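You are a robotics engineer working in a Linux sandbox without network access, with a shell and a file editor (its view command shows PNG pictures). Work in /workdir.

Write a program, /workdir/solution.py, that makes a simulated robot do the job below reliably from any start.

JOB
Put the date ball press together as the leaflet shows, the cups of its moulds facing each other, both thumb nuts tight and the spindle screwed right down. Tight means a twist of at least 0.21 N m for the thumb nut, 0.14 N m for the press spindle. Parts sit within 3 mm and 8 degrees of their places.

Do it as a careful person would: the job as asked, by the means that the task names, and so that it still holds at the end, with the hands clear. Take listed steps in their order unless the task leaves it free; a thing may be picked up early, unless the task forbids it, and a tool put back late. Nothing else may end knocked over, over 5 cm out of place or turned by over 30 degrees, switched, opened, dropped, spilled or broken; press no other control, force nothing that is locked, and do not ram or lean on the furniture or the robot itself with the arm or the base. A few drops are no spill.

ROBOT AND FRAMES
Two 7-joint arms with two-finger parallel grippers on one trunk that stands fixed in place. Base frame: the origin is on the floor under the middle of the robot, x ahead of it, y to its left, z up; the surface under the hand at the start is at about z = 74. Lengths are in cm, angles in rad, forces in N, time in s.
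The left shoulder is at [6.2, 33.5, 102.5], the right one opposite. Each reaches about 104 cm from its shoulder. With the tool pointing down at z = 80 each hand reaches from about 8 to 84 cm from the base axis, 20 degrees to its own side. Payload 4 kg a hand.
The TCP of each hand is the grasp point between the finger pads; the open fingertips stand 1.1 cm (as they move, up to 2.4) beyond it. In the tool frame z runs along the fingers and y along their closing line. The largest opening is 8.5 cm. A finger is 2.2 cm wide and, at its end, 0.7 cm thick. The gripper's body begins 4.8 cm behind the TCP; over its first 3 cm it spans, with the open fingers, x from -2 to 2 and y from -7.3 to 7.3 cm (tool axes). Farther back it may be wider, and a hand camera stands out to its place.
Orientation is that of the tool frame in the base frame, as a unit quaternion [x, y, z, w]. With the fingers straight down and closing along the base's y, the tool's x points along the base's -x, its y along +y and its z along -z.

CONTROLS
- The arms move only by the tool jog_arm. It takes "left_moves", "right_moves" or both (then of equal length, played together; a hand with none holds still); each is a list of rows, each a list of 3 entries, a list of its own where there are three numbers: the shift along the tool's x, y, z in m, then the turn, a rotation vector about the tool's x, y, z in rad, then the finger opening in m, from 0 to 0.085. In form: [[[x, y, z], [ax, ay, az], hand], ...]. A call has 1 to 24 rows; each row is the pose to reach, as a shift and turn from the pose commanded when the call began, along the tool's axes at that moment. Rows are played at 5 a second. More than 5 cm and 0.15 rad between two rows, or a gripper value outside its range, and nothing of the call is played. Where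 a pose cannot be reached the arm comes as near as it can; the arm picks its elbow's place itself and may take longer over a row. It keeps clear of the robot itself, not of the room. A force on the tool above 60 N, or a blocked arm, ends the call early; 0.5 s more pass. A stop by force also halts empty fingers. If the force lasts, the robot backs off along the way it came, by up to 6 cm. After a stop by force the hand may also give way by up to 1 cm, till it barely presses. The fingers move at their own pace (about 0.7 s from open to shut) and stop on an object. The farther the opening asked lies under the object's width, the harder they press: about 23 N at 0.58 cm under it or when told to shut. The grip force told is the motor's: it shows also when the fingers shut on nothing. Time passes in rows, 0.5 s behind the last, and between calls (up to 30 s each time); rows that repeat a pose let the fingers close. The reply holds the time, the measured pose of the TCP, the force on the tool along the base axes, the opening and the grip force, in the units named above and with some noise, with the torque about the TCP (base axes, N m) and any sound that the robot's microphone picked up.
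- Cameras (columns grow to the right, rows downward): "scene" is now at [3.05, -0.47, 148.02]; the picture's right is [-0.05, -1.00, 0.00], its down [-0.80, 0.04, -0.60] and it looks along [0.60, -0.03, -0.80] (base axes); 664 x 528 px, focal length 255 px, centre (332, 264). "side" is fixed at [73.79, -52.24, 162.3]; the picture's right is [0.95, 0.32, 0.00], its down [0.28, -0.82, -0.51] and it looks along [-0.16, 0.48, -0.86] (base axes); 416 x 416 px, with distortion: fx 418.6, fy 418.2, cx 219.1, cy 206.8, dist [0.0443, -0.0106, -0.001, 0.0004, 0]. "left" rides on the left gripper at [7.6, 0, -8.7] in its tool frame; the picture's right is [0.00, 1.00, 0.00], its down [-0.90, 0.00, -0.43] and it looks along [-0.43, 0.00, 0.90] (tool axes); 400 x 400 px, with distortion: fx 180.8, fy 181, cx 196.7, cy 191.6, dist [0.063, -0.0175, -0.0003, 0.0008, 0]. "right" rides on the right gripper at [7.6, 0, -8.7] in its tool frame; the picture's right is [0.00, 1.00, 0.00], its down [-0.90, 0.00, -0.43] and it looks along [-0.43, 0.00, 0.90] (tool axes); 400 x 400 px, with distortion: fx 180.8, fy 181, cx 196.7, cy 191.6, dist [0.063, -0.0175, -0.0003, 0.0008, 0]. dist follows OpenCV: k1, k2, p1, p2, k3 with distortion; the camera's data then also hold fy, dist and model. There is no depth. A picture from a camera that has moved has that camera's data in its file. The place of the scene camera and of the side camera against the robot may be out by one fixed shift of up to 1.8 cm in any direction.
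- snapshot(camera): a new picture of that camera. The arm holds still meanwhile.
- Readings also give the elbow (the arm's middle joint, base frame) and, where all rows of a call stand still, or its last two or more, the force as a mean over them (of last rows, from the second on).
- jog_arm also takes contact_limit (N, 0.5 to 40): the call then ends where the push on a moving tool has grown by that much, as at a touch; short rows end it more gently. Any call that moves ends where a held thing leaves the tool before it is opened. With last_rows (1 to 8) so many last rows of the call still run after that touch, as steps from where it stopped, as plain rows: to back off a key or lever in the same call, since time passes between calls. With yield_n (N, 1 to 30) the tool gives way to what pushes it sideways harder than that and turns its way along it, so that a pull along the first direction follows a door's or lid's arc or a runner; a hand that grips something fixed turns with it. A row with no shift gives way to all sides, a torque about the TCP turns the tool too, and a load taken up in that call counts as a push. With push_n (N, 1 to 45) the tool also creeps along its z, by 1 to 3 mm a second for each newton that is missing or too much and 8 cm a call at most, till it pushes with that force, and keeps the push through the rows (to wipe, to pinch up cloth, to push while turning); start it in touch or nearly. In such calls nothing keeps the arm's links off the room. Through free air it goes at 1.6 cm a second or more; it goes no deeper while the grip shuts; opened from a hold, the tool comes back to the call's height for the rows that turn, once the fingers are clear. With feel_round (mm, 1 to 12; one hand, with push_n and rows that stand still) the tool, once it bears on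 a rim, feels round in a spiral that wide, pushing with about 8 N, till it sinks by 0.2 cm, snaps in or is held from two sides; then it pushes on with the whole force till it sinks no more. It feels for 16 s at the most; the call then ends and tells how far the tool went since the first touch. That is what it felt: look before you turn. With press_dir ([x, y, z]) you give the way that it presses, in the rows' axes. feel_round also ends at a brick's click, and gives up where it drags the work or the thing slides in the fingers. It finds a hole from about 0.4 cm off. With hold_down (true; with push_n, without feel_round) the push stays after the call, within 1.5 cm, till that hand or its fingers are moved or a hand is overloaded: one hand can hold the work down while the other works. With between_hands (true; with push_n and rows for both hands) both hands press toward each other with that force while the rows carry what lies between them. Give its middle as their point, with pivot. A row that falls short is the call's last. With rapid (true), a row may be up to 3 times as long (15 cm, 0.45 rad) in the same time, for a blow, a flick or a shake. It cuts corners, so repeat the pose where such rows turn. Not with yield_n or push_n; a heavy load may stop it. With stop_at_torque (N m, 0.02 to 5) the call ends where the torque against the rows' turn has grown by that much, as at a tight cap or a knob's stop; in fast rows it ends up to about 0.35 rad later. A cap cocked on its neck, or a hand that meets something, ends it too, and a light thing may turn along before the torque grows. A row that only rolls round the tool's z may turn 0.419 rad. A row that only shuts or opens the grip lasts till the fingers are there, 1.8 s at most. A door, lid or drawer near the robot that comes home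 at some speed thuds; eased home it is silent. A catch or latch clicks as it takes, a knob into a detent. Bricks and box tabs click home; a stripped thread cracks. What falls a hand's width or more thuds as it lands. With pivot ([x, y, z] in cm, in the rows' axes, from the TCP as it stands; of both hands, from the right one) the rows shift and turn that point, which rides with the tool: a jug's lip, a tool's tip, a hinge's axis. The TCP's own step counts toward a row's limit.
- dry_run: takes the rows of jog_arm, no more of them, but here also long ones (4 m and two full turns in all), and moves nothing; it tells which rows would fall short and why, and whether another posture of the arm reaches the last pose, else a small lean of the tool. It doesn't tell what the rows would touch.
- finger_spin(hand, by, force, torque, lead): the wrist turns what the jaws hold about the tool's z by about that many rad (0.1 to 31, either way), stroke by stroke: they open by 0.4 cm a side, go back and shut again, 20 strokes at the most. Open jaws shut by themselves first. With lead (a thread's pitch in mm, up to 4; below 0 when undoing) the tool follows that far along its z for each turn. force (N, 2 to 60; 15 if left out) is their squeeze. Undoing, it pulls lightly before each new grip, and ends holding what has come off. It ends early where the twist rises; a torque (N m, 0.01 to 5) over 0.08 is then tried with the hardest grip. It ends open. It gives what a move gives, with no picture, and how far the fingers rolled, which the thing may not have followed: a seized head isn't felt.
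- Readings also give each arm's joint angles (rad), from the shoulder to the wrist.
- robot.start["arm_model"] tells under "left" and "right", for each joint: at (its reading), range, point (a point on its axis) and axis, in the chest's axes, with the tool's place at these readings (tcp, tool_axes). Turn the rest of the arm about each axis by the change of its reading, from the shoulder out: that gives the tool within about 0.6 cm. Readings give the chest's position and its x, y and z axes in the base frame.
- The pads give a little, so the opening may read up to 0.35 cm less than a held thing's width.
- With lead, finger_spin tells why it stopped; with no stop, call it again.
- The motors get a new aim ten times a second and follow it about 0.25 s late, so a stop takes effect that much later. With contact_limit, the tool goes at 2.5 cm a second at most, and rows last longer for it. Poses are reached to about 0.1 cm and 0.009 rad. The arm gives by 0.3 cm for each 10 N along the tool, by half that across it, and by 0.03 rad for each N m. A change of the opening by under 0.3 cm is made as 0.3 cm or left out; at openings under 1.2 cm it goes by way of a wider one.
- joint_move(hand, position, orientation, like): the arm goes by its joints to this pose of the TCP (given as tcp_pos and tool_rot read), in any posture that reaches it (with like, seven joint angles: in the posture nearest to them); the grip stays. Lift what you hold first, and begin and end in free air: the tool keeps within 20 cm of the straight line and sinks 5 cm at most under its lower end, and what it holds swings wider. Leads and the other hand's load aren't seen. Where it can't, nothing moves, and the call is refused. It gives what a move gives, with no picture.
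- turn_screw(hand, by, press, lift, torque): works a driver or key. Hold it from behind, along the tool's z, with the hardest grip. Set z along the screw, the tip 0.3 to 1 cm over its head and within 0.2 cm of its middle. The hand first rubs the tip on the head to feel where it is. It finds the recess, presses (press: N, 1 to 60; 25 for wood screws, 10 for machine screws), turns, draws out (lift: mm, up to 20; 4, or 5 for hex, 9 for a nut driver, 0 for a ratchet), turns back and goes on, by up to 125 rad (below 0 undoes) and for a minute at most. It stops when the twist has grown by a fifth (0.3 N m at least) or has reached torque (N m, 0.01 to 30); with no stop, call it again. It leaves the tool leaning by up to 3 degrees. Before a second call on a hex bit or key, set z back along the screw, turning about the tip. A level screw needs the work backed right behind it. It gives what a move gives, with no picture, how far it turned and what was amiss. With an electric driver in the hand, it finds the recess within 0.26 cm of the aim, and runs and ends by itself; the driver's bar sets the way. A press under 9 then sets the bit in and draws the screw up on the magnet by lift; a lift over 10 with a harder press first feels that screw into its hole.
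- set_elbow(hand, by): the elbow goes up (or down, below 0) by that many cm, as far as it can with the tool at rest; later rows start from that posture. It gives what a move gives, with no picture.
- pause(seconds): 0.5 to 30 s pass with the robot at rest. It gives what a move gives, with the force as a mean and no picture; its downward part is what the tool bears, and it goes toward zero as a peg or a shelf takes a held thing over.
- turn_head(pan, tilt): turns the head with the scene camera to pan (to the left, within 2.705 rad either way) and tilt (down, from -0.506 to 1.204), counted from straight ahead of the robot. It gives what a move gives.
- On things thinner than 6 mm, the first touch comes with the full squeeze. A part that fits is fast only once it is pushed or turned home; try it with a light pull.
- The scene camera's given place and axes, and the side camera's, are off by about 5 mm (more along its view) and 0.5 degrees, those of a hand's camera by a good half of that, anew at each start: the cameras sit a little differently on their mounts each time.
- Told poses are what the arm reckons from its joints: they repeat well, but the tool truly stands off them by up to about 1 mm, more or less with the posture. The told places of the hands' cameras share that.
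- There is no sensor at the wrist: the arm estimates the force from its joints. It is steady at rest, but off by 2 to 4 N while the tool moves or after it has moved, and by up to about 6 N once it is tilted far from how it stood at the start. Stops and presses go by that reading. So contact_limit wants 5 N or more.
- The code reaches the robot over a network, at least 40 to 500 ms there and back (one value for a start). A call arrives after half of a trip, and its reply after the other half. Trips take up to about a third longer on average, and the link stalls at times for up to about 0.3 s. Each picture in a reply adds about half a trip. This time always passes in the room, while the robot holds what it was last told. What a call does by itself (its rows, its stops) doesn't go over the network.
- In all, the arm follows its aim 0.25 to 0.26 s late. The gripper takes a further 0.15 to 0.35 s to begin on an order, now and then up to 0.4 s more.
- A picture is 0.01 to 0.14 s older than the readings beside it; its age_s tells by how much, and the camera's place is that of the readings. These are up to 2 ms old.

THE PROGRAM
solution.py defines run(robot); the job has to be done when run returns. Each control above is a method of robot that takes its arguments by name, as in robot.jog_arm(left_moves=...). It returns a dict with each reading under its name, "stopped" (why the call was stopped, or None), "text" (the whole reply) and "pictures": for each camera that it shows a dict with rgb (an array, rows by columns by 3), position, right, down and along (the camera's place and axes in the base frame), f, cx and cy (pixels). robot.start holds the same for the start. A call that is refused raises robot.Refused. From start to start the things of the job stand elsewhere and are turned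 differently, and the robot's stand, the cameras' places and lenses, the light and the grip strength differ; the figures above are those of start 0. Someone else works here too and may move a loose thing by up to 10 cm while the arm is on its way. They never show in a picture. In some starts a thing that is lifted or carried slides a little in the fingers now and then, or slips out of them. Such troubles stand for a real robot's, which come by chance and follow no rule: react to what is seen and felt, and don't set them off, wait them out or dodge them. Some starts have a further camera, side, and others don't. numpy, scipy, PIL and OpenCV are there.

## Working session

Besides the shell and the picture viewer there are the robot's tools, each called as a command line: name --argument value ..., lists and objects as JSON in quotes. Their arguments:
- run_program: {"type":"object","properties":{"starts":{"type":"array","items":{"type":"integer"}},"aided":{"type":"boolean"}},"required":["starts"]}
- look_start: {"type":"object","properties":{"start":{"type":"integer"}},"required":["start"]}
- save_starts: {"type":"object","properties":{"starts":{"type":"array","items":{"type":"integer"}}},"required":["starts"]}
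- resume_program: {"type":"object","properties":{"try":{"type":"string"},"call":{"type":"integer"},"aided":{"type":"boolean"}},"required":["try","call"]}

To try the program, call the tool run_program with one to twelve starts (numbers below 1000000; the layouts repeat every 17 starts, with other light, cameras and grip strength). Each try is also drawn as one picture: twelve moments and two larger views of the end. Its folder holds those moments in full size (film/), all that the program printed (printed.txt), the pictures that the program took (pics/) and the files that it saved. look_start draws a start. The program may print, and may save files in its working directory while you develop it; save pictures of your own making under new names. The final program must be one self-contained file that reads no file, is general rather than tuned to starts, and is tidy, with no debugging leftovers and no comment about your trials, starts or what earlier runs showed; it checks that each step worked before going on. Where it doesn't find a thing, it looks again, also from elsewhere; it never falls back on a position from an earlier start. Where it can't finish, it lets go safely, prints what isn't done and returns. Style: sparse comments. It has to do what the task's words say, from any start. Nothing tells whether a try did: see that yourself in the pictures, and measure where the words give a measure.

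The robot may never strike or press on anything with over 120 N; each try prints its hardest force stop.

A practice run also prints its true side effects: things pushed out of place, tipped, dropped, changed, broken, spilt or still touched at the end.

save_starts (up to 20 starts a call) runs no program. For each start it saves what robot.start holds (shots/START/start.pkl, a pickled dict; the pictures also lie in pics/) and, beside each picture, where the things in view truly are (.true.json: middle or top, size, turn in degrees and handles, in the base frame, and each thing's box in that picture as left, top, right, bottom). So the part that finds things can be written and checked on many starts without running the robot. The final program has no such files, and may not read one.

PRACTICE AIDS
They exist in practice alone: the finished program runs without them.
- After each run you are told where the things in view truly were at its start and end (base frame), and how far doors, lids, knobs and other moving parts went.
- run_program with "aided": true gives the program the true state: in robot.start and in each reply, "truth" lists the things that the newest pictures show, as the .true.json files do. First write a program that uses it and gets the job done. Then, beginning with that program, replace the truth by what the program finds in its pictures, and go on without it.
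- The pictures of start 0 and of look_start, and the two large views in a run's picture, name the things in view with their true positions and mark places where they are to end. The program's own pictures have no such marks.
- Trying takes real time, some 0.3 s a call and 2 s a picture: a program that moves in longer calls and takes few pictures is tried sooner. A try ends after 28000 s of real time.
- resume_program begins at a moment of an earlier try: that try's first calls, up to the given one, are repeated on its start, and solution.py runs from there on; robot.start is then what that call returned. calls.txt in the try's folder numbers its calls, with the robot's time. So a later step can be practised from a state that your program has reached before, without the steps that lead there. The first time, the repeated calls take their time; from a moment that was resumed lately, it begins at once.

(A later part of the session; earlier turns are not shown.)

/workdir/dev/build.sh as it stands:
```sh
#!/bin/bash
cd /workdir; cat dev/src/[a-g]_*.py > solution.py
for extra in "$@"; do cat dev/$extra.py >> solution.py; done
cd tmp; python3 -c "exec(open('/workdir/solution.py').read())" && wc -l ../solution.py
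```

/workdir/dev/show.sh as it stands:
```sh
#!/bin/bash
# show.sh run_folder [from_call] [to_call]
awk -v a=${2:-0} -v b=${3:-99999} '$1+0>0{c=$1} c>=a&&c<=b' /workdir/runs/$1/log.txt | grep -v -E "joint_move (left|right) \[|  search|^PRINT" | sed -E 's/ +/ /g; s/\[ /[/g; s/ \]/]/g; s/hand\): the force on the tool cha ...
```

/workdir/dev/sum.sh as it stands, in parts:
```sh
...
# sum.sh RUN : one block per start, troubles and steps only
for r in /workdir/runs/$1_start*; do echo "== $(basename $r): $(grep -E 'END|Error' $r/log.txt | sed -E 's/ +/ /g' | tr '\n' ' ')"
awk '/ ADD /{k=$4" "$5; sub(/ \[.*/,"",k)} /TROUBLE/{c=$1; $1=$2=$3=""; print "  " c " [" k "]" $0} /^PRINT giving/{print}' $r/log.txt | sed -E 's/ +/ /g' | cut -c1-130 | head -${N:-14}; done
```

run_program --starts '[34,36,38,41,43,46]' --aided true

```text
start 34: the program ran to its end; ended at 866 s after 355 calls; force stops 0; side effects: none; picture: runs/027_start34/film.png
truly, at the start (base frame, cm): press base middle [61.5, -7.7, 80.1], turned 156.0 degrees; lower mould middle [48.8, 25.6, 75.8], turned -47.0 degrees; upper mould middle [66.0, 25.4, 76.2], turned -92.0 degrees; bridge bar middle [74.2, 31.4, 76.1], turned -106.0 degrees; coil spring middle [57.8, -24.3, 76.2], turned -5.0 degrees; coil spring middle [71.7, -38.3, 76.2], turned -29.0 degrees; thumb nut middle [72.1, -23.5, 75.7], turned -24.0 degrees; thumb nut middle [67.3, -34.9, 75.7], turned 83.0 degrees; press spindle middle [60.0, -29.3, 78.3], turned 83.0 degrees; peg board middle [67.4, -30.3, 75.6], turned -97.0 degrees; mould board middle [65.7, 25.4, 74.5], turned -92.0 degrees
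truly, at the end (base frame, cm): press base middle [47.3, -2.7, 80.1], turned 159.0 degrees; lower mould middle [40.1, 50.9, 75.1], turned 123.0 degrees; upper mould middle [56.0, 52.1, 75.2], turned 90.0 degrees; bridge bar middle [41.2, 46.1, 77.3], turned 1.0 degrees; coil spring middle [57.8, -24.3, 76.2], turned -5.0 degrees; coil spring middle [71.7, -38.3, 76.2], turned -29.0 degrees; thumb nut middle [72.1, -23.5, 75.7], turned -24.0 degrees; thumb nut middle [67.3, -34.9, 75.7], turned 83.0 degrees; press spindle middle [60.0, -29.3, 78.3], turned 83.0 degrees; peg board middle [67.4, -30.3, 75.6], turned -97.0 degrees; mould board middle [65.7, 25.4, 74.5], turned -92.0 degrees

start 36: the program ran to its end; ended at 895 s after 387 calls; force stops 0; side effects: none; picture: runs/027_start36/film.png
truly, at the start (base frame, cm): press base middle [68.0, 1.9, 80.1], turned -140.0 degrees; lower mould middle [45.8, 29.4, 75.6], turned -113.0 degrees; upper mould middle [63.7, 28.4, 76.2], turned -89.0 degrees; bridge bar middle [57.8, 26.7, 76.1], turned 96.0 degrees; coil spring middle [72.0, -14.7, 75.2], turned -41.0 degrees; coil spring middle [69.4, -27.4, 76.2], turned 42.0 degrees; thumb nut middle [67.8, -20.1, 75.7], turned 121.0 degrees; thumb nut middle [64.2, -25.6, 75.7], turned -74.0 degrees; press spindle middle [57.7, -23.0, 78.3], turned 85.0 degrees; peg board middle [65.2, -23.7, 75.6], turned -95.0 degrees; mould board middle [63.4, 28.4, 74.5], turned -89.0 degrees; leaflet middle [91.9, 5.8, 87.3], turned -91.0 degrees
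truly, at the end (base frame, cm): press base middle [48.4, 0.5, 80.1], turned -177.0 degrees; lower mould middle [41.1, 27.8, 75.1], turned 90.0 degrees; upper mould middle [56.0, 52.0, 75.2], turned -150.0 degrees; bridge bar middle [41.0, 51.9, 75.1], turned -150.0 degrees; coil spring middle [72.0, -14.7, 75.2], turned -41.0 degrees; coil spring middle [69.4, -27.4, 76.2], turned 42.0 degrees; thumb nut middle [67.8, -20.1, 75.7], turned 121.0 degrees; thumb nut middle [64.2, -25.6, 75.7], turned -74.0 degrees; press spindle middle [57.7, -23.0, 78.3], turned 85.0 degrees; mould board middle [63.4, 28.4, 74.5], turned -89.0 degrees; peg board middle [65.2, -23.7, 75.6], turned -95.0 degrees

start 38: the program ran to its end; ended at 698 s after 340 calls; force stops 1, the hardest at 69 N; side effects: none; picture: runs/027_start38/film.png
truly, at the start (base frame, cm): press base middle [62.6, -5.0, 80.1], turned 74.0 degrees; lower mould middle [50.0, 25.0, 75.8], turned -9.0 degrees; upper mould middle [66.2, 24.3, 76.2], turned -98.0 degrees; bridge bar middle [78.5, 16.0, 75.8], turned -94.0 degrees; coil spring middle [50.6, -25.6, 75.2], turned 0.0 degrees; coil spring middle [75.8, -32.0, 76.2], turned 70.0 degrees; thumb nut middle [60.5, -23.3, 75.7], turned 23.0 degrees; thumb nut middle [64.7, -38.5, 74.9], turned 13.0 degrees; press spindle middle [57.0, -29.0, 78.3], turned 90.0 degrees; peg board middle [64.5, -29.0, 75.6], turned -90.0 degrees; mould board middle [65.9, 24.4, 74.5], turned -98.0 degrees
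truly, at the end (base frame, cm): press base middle [47.8, 0.6, 80.1], turned 5.0 degrees; lower mould middle [40.4, 37.3, 75.1], turned 60.0 degrees; upper mould middle [56.1, 52.1, 75.2], turned 91.0 degrees; bridge bar middle [41.0, 46.1, 77.0], turned 2.0 degrees; coil spring middle [50.6, -25.6, 75.2], turned 0.0 degrees; coil spring middle [75.8, -32.0, 76.2], turned 70.0 degrees; thumb nut middle [60.5, -23.3, 75.7], turned 23.0 degrees; thumb nut middle [64.7, -38.5, 74.9], turned 13.0 degrees; press spindle middle [57.0, -29.0, 78.3], turned 90.0 degrees; peg board middle [64.5, -29.0, 75.6], turned -90.0 degrees; mould board middle [65.9, 24.4, 74.5], turned -98.0 degrees

start 41: the program ran to its end; ended at 704 s after 327 calls; force stops 0; side effects: none; picture: runs/027_start41/film.png
truly, at the start (base frame, cm): press base middle [69.4, 9.0, 80.1], turned -176.0 degrees; lower mould middle [49.2, 30.3, 75.9], turned 166.0 degrees; upper mould middle [63.9, 29.5, 76.2], turned -88.0 degrees; bridge bar middle [70.9, 36.1, 76.1], turned -78.0 degrees; coil spring middle [74.7, -26.5, 75.2], turned -168.0 degrees; coil spring middle [70.3, -18.1, 76.2], turned -142.0 degrees; thumb nut middle [65.5, -13.3, 75.7], turned 95.0 degrees; thumb nut middle [66.1, -27.1, 74.9], turned -153.0 degrees; press spindle middle [54.6, -20.2, 77.5], turned 60.0 degrees; mould board middle [63.6, 29.4, 74.5], turned -88.0 degrees; peg board middle [63.8, -17.8, 75.6], turned -85.0 degrees
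truly, at the end (base frame, cm): press base middle [47.2, 2.7, 80.1], turned -160.0 degrees; lower mould middle [40.9, 45.9, 75.1], turned -150.0 degrees; upper mould middle [56.0, 51.9, 75.2], turned -90.0 degrees; bridge bar middle [41.0, 22.0, 75.1], turned -90.0 degrees; coil spring middle [74.7, -26.5, 75.2], turned -168.0 degrees; coil spring middle [70.3, -18.1, 76.2], turned -142.0 degrees; thumb nut middle [65.5, -13.3, 75.7], turned 95.0 degrees; thumb nut middle [66.1, -27.1, 74.9], turned -153.0 degrees; press spindle middle [54.6, -20.2, 77.5], turned 60.0 degrees; mould board middle [63.6, 29.4, 74.5], turned -88.0 degrees

start 43: the program ran to its end; ended at 654 s after 311 calls; force stops 0; side effects: none; picture: runs/027_start43/film.png
truly, at the start (base frame, cm): press base middle [69.3, 5.2, 80.1], turned 91.0 degrees; lower mould middle [50.1, 33.3, 75.9], turned -140.0 degrees; upper mould middle [65.4, 34.6, 76.2], turned -78.0 degrees; bridge bar middle [73.4, 36.3, 76.1], turned -78.0 degrees; coil spring middle [76.3, -18.1, 76.2], turned -25.0 degrees; coil spring middle [60.6, -14.9, 76.2], turned 137.0 degrees; thumb nut middle [68.1, -15.1, 75.7], turned 74.0 degrees; thumb nut middle [65.7, -24.3, 75.7], turned -25.0 degrees; press spindle middle [54.7, -18.8, 77.4], turned 34.0 degrees; mould board middle [65.1, 34.5, 74.5], turned -78.0 degrees; peg board middle [64.1, -17.5, 75.6], turned -89.0 degrees
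truly, at the end (base frame, cm): press base middle [47.8, 9.4, 80.1], turned 164.0 degrees; lower mould middle [41.0, 34.1, 75.1], turned -60.0 degrees; upper mould middle [55.9, 21.9, 76.2], turned 179.0 degrees; bridge bar middle [41.1, 52.1, 75.1], turned 0.0 degrees; coil spring middle [76.3, -18.1, 76.2], turned -25.0 degrees; coil spring middle [60.6, -14.9, 76.2], turned 137.0 degrees; thumb nut middle [68.1, -15.1, 75.7], turned 74.0 degrees; thumb nut middle [65.7, -24.3, 75.7], turned -25.0 degrees; press spindle middle [54.7, -18.8, 77.4], turned 34.0 degrees; mould board middle [65.1, 34.5, 74.5], turned -78.0 degrees

start 46: the program ran to its end; ended at 668 s after 308 calls; force stops 1, the hardest at 60 N; side effects: none; picture: runs/027_start46/film.png
truly, at the start (base frame, cm): press base middle [63.7, -5.4, 80.1], turned 4.0 degrees; lower mould middle [48.0, 26.9, 75.7], turned 82.0 degrees; upper mould middle [63.1, 21.4, 76.2], turned -110.0 degrees; bridge bar middle [75.0, 27.2, 76.1], turned 77.0 degrees; coil spring middle [73.4, -31.6, 76.2], turned 19.0 degrees; coil spring middle [77.4, -37.2, 74.9], turned -101.0 degrees; thumb nut middle [65.5, -26.4, 75.7], turned 78.0 degrees; thumb nut middle [65.6, -38.5, 75.7], turned 91.0 degrees; press spindle middle [53.4, -29.9, 77.5], turned 23.0 degrees; mould board middle [62.8, 21.5, 74.5], turned -110.0 degrees; peg board middle [64.1, -30.7, 75.6], turned -102.0 degrees
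truly, at the end (base frame, cm): press base middle [47.7, -2.2, 80.1], turned -13.0 degrees; lower mould middle [39.1, 29.1, 75.1], turned -126.0 degrees; upper mould middle [55.7, 46.0, 75.2], turned -150.0 degrees; bridge bar middle [41.2, 52.0, 75.1], turned -180.0 degrees; coil spring middle [73.4, -31.6, 76.2], turned 19.0 degrees; coil spring middle [77.4, -37.2, 74.9], turned -101.0 degrees; thumb nut middle [65.5, -26.4, 75.7], turned 78.0 degrees; thumb nut middle [65.6, -38.5, 75.7], turned 91.0 degrees; press spindle middle [53.4, -29.9, 77.5], turned 23.0 degrees; peg board middle [64.1, -30.7, 75.6], turned -102.0 degrees; mould board middle [62.8, 21.5, 74.5], turned -110.0 degrees
```

```bash
cd /workdir; for s in 34 36 38 41 43 46; do echo "== $s"; grep -E "SCENARIO|HELD|turned over|TROUBLE|END|Error|giving" runs/027_start$s/log.txt | sed -E 's/ +/ /g; s/\[ /[/g; s/ \]/]/g' | cut -c1-120; done
```

```text
== 34
 110 261.4 HELD lower mould [48.82 25.61 94.78] err [0.02 -0.09 0.08] t5/5 dyaw -0.1
 110 261.4 SCENARIO lower mould over
 122 295.6 turned over, gap 5.0 F [-1.3, 0.1, 3.0]
 147 359.8 TROUBLE the fingers closed to 0.0 cm on the lower mould (q0.96)
 168 403.1 TROUBLE the lower mould has to be laid down for a better grasp (q0.82)
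 179 435.2 turned over, gap 5.0 F [2.1, -3.1, -4.9]
 199 482.8 HELD lower mould [37.83 16.06 94.13] err [0.03 -0.04 0.03] t1/0 dyaw -0.2
 223 545.9 HELD bar [74.22 31.4 94.2] err [0.02 -0.1 -0.] t1/0 dyaw -0.3
 223 545.9 SCENARIO bar edge
 225 554.7 TROUBLE reach: the left arm fell short (q0.54)
 225 554.7 SCENARIO FAILED
 226 558.8 TROUBLE reach: the left arm fell short (q0.54)
 250 613.2 HELD bar [41.32 45.87 94.21] err [0.12 -0.03 0.31] t5/0 dyaw -0.1
 271 658.1 HELD upper mould [66.09 25.42 94.3] err [-0.01 -0.08 0.] t0/0 dyaw 0.4
 271 658.1 SCENARIO upper mould over
 282 690.4 turned over, gap 5.0 F [-0.8, -1.1, 2.5]
 304 742.7 TROUBLE the upper mould has to be laid down for a better grasp (q0.96)
 306 749.5 TROUBLE reach: joint_move was refused: it found no way there; nothing moved (q0.96)
 306 749.5 TROUBLE reach: joint_move was refused: it found no way there; nothing moved (q0.96)
 308 759.3 TROUBLE reach: joint_move was refused: it found no way there; nothing moved (q0.96)
 323 799.9 turned over, gap 5.0 F [1.8, -5.0, -6.5]
 345 847.2 HELD upper mould [55.96 54.99 94.32] err [-0.04 -0.11 -0.08] t0/0 dyaw -0.2
 352 866.2 END done 0 cpu 66 real 720
== 36
 112 252.5 HELD lower mould [46.08 29.43 94.68] err [0.18 0.03 0.08] t4/5 dyaw 0.1
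 112 252.5 SCENARIO lower mould over
 125 285.5 turned over, gap 5.03 F [-1.5, -2.8, -2.5]
 144 331.2 TROUBLE the lower mould has to be laid down for a better grasp (q0.77)
 146 337.4 TROUBLE reach: joint_move was refused: it found no way there; nothing moved (q0.77)
 146 337.4 TROUBLE reach: joint_move was refused: it found no way there; nothing moved (q0.77)
 148 346.7 TROUBLE reach: joint_move was refused: it found no way there; nothing moved (q0.77)
 161 382.4 turned over, gap 5.03 F [1.8, 1.5, -2.5]
 183 428.3 HELD lower mould [41.39 25.5 94.11] err [0.09 0.1 0.01] t1/0 dyaw 0.2
 205 474.7 HELD bar [57.93 26.76 94.38] err [0.13 0.06 0.08] t1/0 dyaw -0.0
 205 474.7 SCENARIO bar over
 220 510.4 turned over, gap 2.99 F [-1.1, -1.1, -1.9]
 239 555.4 TROUBLE the bar has to be laid down for a better grasp (q0.46)
 256 600.2 turned over, gap 3.2 F [2.6, 1.2, -2.4]
 278 648.5 HELD bar [43.33 50.17 94.21] err [0.13 -0.03 0.11] t1/0 dyaw -0.1
 300 692.8 HELD upper mould [63.99 28.43 94.26] err [0.09 0.03 -0.04] t0/0 dyaw 0.5
 300 692.8 SCENARIO upper mould over
 315 729.9 turned over, gap 5.0 F [0.3, -2.7, -1.5]
 337 778.1 TROUBLE the upper mould has to be laid down for a better grasp (q0.91)
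 339 784.4 TROUBLE reach: joint_move was refused: it found no way there; nothing moved (q0.91)
 340 792.9 TROUBLE reach: joint_move was refused: it found no way there; nothing moved (q0.91)
 352 827.3 turned over, gap 5.0 F [1.5, 0.7, -2.4]
 375 877.2 HELD upper mould [53.1 50.23 94.34] err [0.1 0.03 -0.06] t0/0 dyaw 0.2
 382 895.1 END done 0 cpu 64 real 778
== 38
 106 218.7 TROUBLE the lower mould is no longer where it was (q0.19)
 128 252.1 HELD lower mould [40.51 25.92 94.13] err [0.01 0.02 0.03] t0/0 dyaw -0.4
 128 252.1 SCENARIO lower mould edge
 129 253.9 TROUBLE reach: joint_move was refused: it found no way there; nothing moved (q0.91)
 130 262.5 TROUBLE reach: joint_move was refused: it found no way there; nothing moved (q0.91)
 160 330.6 HELD lower mould [41.86 17.51 94.14] err [-0.04 0.01 0.04] t0/0 dyaw -0.3
 181 366.3 TROUBLE the bar has to be laid down for a better grasp (q0.62)
 207 438.1 HELD bar [56.38 51.9 94.35] err [-0.12 -0.1 0.15] t1/0 dyaw 0.2
 207 438.1 SCENARIO bar edge
 209 444.6 TROUBLE reach: the left arm fell short (q0.66)
 209 444.6 SCENARIO FAILED
 210 447.2 TROUBLE the left arm was stopped: stopped in row 9 (left hand): the force on the tool passed its limit at 69 
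 232 486.9 HELD bar [40.98 39.92 94.34] err [0.08 -0.08 0.34] t4/0 dyaw -0.1
 255 525.2 HELD upper mould [66.15 24.41 94.38] err [-0.05 -0.09 0.08] t0/0 dyaw -0.4
 255 525.2 SCENARIO upper mould over
 268 554.2 turned over, gap 5.02 F [-1.7, 2.2, -1.2]
 290 596.6 TROUBLE the upper mould has to be laid down for a better grasp (q0.93)
 292 601.8 TROUBLE reach: joint_move was refused: it found no way there; nothing moved (q0.93)
 293 610.3 TROUBLE reach: joint_move was refused: it found no way there; nothing moved (q0.93)
 308 644.5 turned over, gap 5.02 F [1.1, 2.4, -2.6]
 329 682.1 HELD upper mould [55.74 55.35 94.22] err [-0.06 -0.15 0.02] t0/0 dyaw -0.2
 336 697.8 END done 0 cpu 66 real 596
== 41
 110 236.0 HELD lower mould [49.17 30.48 94.93] err [0.07 0.08 0.03] t5/5 dyaw -0.3
 110 236.0 SCENARIO lower mould edge
 111 238.3 TROUBLE reach: joint_move was refused: it found no way there; nothing moved (q0.91)
 112 242.2 TROUBLE reach: joint_move was refused: it found no way there; nothing moved (q0.91)
 112 242.2 TROUBLE reach: joint_move was refused: it found no way there; nothing moved (q0.91)
 112 242.2 TROUBLE reach: joint_move was refused: it found no way there; nothing moved (q0.91)
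 113 252.6 TROUBLE reach: joint_move was refused: it found no way there; nothing moved (q0.91)
 143 323.9 HELD lower mould [42.08 16.67 94.18] err [0.08 0.07 0.08] t0/0 dyaw -0.2
 165 365.6 HELD bar [70.74 36.01 94.59] err [-0.06 0.01 0.19] t8/0 dyaw -0.4
 165 365.6 SCENARIO bar over
 177 394.8 turned over, gap 3.15 F [-1.5, -1.3, 0.6]
 198 439.3 TROUBLE the bar has to be laid down for a better grasp (q0.75)
 209 467.0 turned over, gap 3.0 F [-1.9, 2.3, 2.3]
 231 508.9 HELD bar [40.93 25.43 94.31] err [-0.07 0.03 0.31] t4/0 dyaw 0.0
 252 547.5 HELD upper mould [63.72 29.51 94.38] err [-0.08 0.01 0.08] t1/0 dyaw -0.6
 252 547.5 SCENARIO upper mould over
 264 577.2 turned over, gap 5.02 F [-3.1, -1.6, -0.7]
 285 623.0 TROUBLE the upper mould has to be laid down for a better grasp (q0.93)
 296 650.6 turned over, gap 5.02 F [-2.6, 3.1, 2.9]
 315 687.5 HELD upper mould [55.9 55.67 94.37] err [-0.1 0.07 0.07] t1/0 dyaw 0.2
 322 703.9 END done 0 cpu 67 real 603
== 43
 113 233.1 HELD lower mould [50.18 33.19 94.9] err [0.08 -0.01 0.] t5/5 dyaw -0.1
 113 233.1 SCENARIO lower mould over
 125 262.1 turned over, gap 5.0 F [1.2, 0.2, -1.4]
 148 310.9 TROUBLE the lower mould has to be laid down for a better grasp (q0.85)
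 159 337.8 turned over, gap 5.0 F [-1.5, 0.6, 0.9]
 180 381.4 HELD lower mould [38.04 29.68 93.58] err [-0.06 -0.02 -0.02] t1/1 dyaw -0.5
 202 422.3 HELD bar [73.5 36.3 94.37] err [-0. -0.1 0.17] t1/0 dyaw -0.2
 202 422.3 SCENARIO bar edge
 204 429.2 TROUBLE reach: the left arm fell short (q0.81)
 204 429.2 SCENARIO FAILED
 227 478.4 TROUBLE the bar has to be laid down for a better grasp (q0.78)
 249 520.6 HELD bar [41.03 51.96 94.14] err [-0.07 -0.04 0.04] t1/0 dyaw -0.4
 271 562.6 HELD upper mould [65.46 34.56 94.27] err [0.06 -0.04 -0.03] t0/0 dyaw 0.0
 271 562.6 SCENARIO upper mould edge
 273 566.2 TROUBLE reach: joint_move was refused: it found no way there; nothing moved (q0.88)
 277 582.9 TROUBLE reach: the left arm fell short (q0.88)
 277 582.9 SCENARIO FAILED
 278 585.6 TROUBLE reach: the left arm fell short (q0.88)
 278 585.6 TROUBLE reach: joint_move was refused: it found no way there; nothing moved (q0.88)
 302 639.1 HELD upper mould [55.55 21.61 95.14] err [0.05 -0.09 0.04] t8/7 dyaw -0.3
 309 653.9 END done 0 cpu 63 real 571
== 46
 109 223.3 HELD lower mould [47.98 26.98 94.64] err [-0.02 0.08 0.04] t8/7 dyaw -0.1
 109 223.3 SCENARIO lower mould over
 121 252.0 turned over, gap 4.99 F [-2.3, 0.1, 1.2]
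 143 297.3 TROUBLE the lower mould has to be laid down for a better grasp (q0.92)
 145 302.9 TROUBLE reach: joint_move was refused: it found no way there; nothing moved (q0.92)
 146 311.1 TROUBLE reach: joint_move was refused: it found no way there; nothing moved (q0.92)
 161 347.2 turned over, gap 4.99 F [3.7, -2.5, 2.0]
 183 388.1 HELD lower mould [42.71 30.84 94.12] err [0.01 0.14 0.02] t0/0 dyaw 0.1
 205 427.0 HELD bar [75.03 27.31 90.02] err [0.03 0.21 0.02] t1/0 dyaw -0.0
 205 427.0 SCENARIO bar edge
 207 434.1 TROUBLE the left arm was stopped: stopped in row 6 (left hand): the force on the tool passed its limit at 60 
 207 434.1 SCENARIO FAILED
 227 476.5 HELD bar [41.18 45.96 94.45] err [0.08 0.06 0.25] t3/0 dyaw -0.1
 250 518.7 HELD upper mould [63.1 21.6 94.35] err [-0. 0.1 -0.05] t0/0 dyaw -0.1
 250 518.7 SCENARIO upper mould over
 252 525.6 TROUBLE the upper mould slipped out of the fingers (q0.89)
 252 525.6 SCENARIO FAILED
 282 622.7 TROUBLE the fingers had no room to take the upper mould (q0.95)
 299 651.0 HELD upper mould [36.72 13.67 94.2] err [0.02 0.07 -0.1] t0/0 dyaw -0.2
 306 667.8 END done 0 cpu 78 real 556
```

```bash
cd /workdir; W=150 dev/show.sh 027_start34 128 150; echo; W=150 dev/show.sh 027_start34 199 262; echo; W=150 dev/show.sh 027_start46 250 300
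```

```text
 138 336.7 examine right lower mould [37.7 -22.17 75.12] err [0. -0.17 0.02] t179/180 dyaw 0.1
 138 336.7 grasp right cost 9.03 RELAY w 5.0 open 6.6 lean 1 yaw 0 room [0.9 3.]
 138 336.7 grasp left cost 9.03 RELAY w 5.0 open 6.6 lean 1 yaw 0 room [0.9 3.]
 141 344.7 again q0.96 lower mould [37.77 -22.12 75.12] err [0.07 -0.12 0.02] t179/180 dyaw 0.0
 147 359.8 TROUBLE the fingers closed to 0.0 cm on the lower mould (q0.96)
 147 359.8 ADD lower mould [0. 0. 2.9] cpu 44 real 304

 199 482.8 hold q0.84 [0.06 -0.03 1.67] pitch 6.2 lower mould [37.83 16.06 94.13] err [0.03 -0.04 0.03] t1/0 dyaw -0.2
 199 482.8 HELD lower mould [37.83 16.06 94.13] err [0.03 -0.04 0.03] t1/0 dyaw -0.2
 199 482.8 set_down
 201 492.5 jog_arm left [41.05 21.97 76.85] F [1.7, 1.0, -2.4] gap 5.0 [] touch
 203 496.4 ADD bar [0. 0. 2.9] cpu 53 real 419
 211 521.3 examine left bar [74.2 31.33 76.12] err [0. -0.07 0.02] t0/0 dyaw -0.2
 211 521.3 grasp left cost 0.00 direct w 3.0 open 4.6 lean 0 yaw 74 room [0.53 1.77]
 214 528.1 again q0.86 bar [74.17 31.32 76.14] err [-0.03 -0.08 0.04] t1/0 dyaw -0.2
 219 540.2 took gap 2.99 force 40.7 [-0. 0. 2.08] pitch 0.1
 222 545.9 hold q0.64 [0. -0.03 1.96] pitch 0.4 bar [74.2 31.37 94.42] err [0. -0.13 0.22] t1/0 dyaw -0.3
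 223 545.9 hold q0.54 [-0.01 -0.03 2.18] pitch 2.5 bar [74.22 31.4 94.2] err [0.02 -0.1 -0.] t1/0 dyaw -0.3
 223 545.9 HELD bar [74.22 31.4 94.2] err [0.02 -0.1 -0.] t1/0 dyaw -0.3
 223 545.9 SCENARIO bar edge
 225 554.7 TROUBLE reach: the left arm fell short (q0.54)
 225 554.7 SCENARIO FAILED
 225 554.7 ADD bar [0. 0. 2.9] cpu 55 real 458
 225 554.7 set_down
 226 558.8 TROUBLE reach: the left arm fell short (q0.54)
 230 570.6 jog_arm left [41.12 46.02 78.74] F [0.5, 0.3, -1.9] gap 2.99 [] touch
 237 584.1 examine left bar [41.18 46.02 77.55] err [-0.02 -0.08 0.25] t2/0 dyaw -0.2
 237 584.1 grasp left cost 0.06 direct w 3.0 open 4.6 lean 2 yaw 180 room [2.83 3.]
 240 593.8 again q0.81 bar [41.22 46.01 77.53] err [0.02 -0.09 0.23] t2/0 dyaw -0.1
 246 607.7 took gap 2.99 force 41.0 [-0.03 0. 2.1] pitch 0.2
 249 613.2 hold q0.66 [0.05 0.04 2.08] pitch 4.0 bar [41.32 45.87 94.21] err [0.12 -0.03 0.31] t5/0 dyaw -0.0
 250 613.2 hold q0.65 [0.05 0.04 2.08] pitch 4.0 bar [41.32 45.87 94.21] err [0.12 -0.03 0.31] t5/0 dyaw -0.1
 250 613.2 HELD bar [41.32 45.87 94.21] err [0.12 -0.03 0.31] t5/0 dyaw -0.1
 250 613.2 set_down
 252 619.3 jog_arm left [41.06 46.06 79.32] F [0.4, -0.7, 1.4] gap 2.99 [] touch
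 254 623.3 ADD upper mould [0. 0. 2.9] cpu 58 real 515
 260 635.2 examine left upper mould [66.02 25.36 76.26] err [0.02 -0.04 0.06] t0/0 dyaw 0.4
 260 635.2 grasp left cost 0.00 direct w 5.0 open 6.6 lean 0 yaw 88 room [1.02 3.]

 250 518.7 hold q0.89 [0.03 0.04 1.65] pitch 1.0 upper mould [63.1 21.6 94.35] err [-0. 0.1 -0.05] t0/0 dyaw -0.1
 250 518.7 HELD upper mould [63.1 21.6 94.35] err [-0. 0.1 -0.05] t0/0 dyaw -0.1
 250 518.7 SCENARIO upper mould over
 252 525.6 jog_arm left [52.91 16.4 104.15] F [3.5, -2.7, 3.5] gap 3.07 [] stopped in row 9 (left hand): the held thing left the tool
 252 525.6 SOUND heard: thud
 252 525.6 TROUBLE the upper mould slipped out of the fingers (q0.89)
 252 525.6 SCENARIO FAILED
 252 525.6 ADD upper mould [0. 0. 2.9] cpu 54 real 452
 262 545.5 examine None upper mould [52.78 15.07 83.05] err [16.18 -2.43 7.85] t62/0 dyaw 32.5
 276 601.5 examine left upper mould [36.65 17.58 75.25] err [0.05 0.08 0.05] t0/0 dyaw 0.4
 276 601.5 no grasp left
 276 601.5 no grasp right
 280 616.9 jog_arm left [33.11 14.5 78.63] F [3.2, -2.2, -0.3] gap 1.33 [] touch
 282 622.7 TROUBLE the fingers had no room to take the upper mould (q0.95)
 282 622.7 ADD upper mould [0. 0. 2.9] cpu 75 real 522
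 287 628.8 examine left upper mould [36.74 13.7 75.24] err [0.04 0.1 0.04] t0/0 dyaw 0.2
 287 628.8 grasp left cost 0.00 direct w 5.0 open 6.6 lean 0 yaw 46 room [0.96 2.78]
 290 635.8 again q0.96 upper mould [36.74 13.72 75.23] err [0.04 0.12 0.03] t0/0 dyaw 0.1
 295 645.9 took gap 4.99 force 37.3 [0.07 0. 1.65] pitch 0.1
 298 651.0 hold q0.88 [0.1 0.07 1.65] pitch 0.2 upper mould [36.72 13.67 94.28] err [0.02 0.07 -0.02] t0/0 dyaw -0.2
 299 651.0 hold q0.85 [0.1 0.07 1.73] pitch 0.3 upper mould [36.72 13.67 94.2] err [0.02 0.07 -0.1] t0/0 dyaw -0.2
 299 651.0 HELD upper mould [36.72 13.67 94.2] err [0.02 0.07 -0.1] t0/0 dyaw -0.2
 299 651.0 set_down
```

View /workdir/runs/027_start34/film.png

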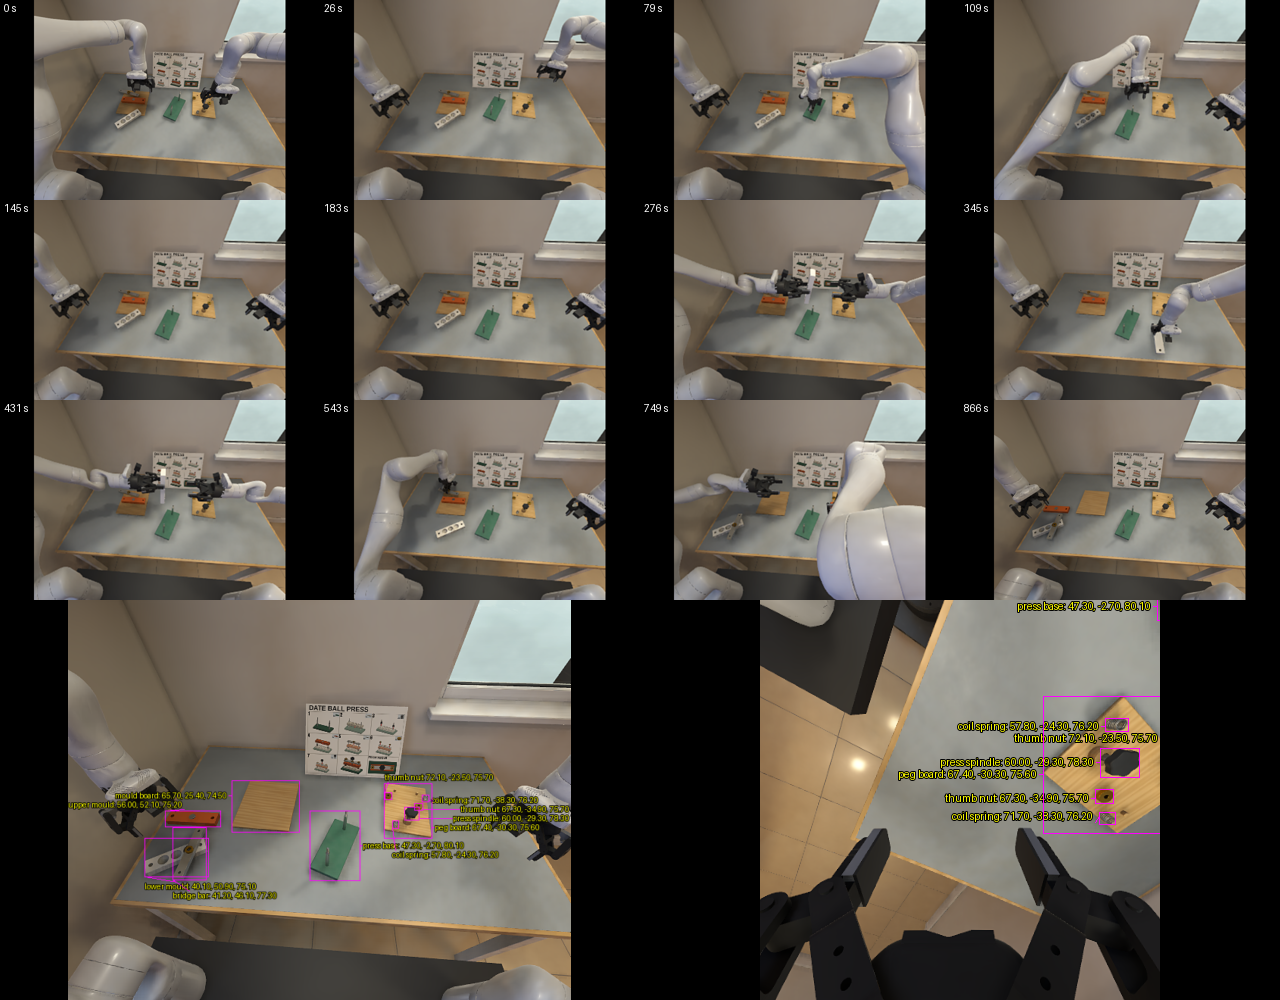

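```bash
cd /workdir; : > dev/mode.txt; dev/build.sh harness
```

```text
1901 ../solution.py
```

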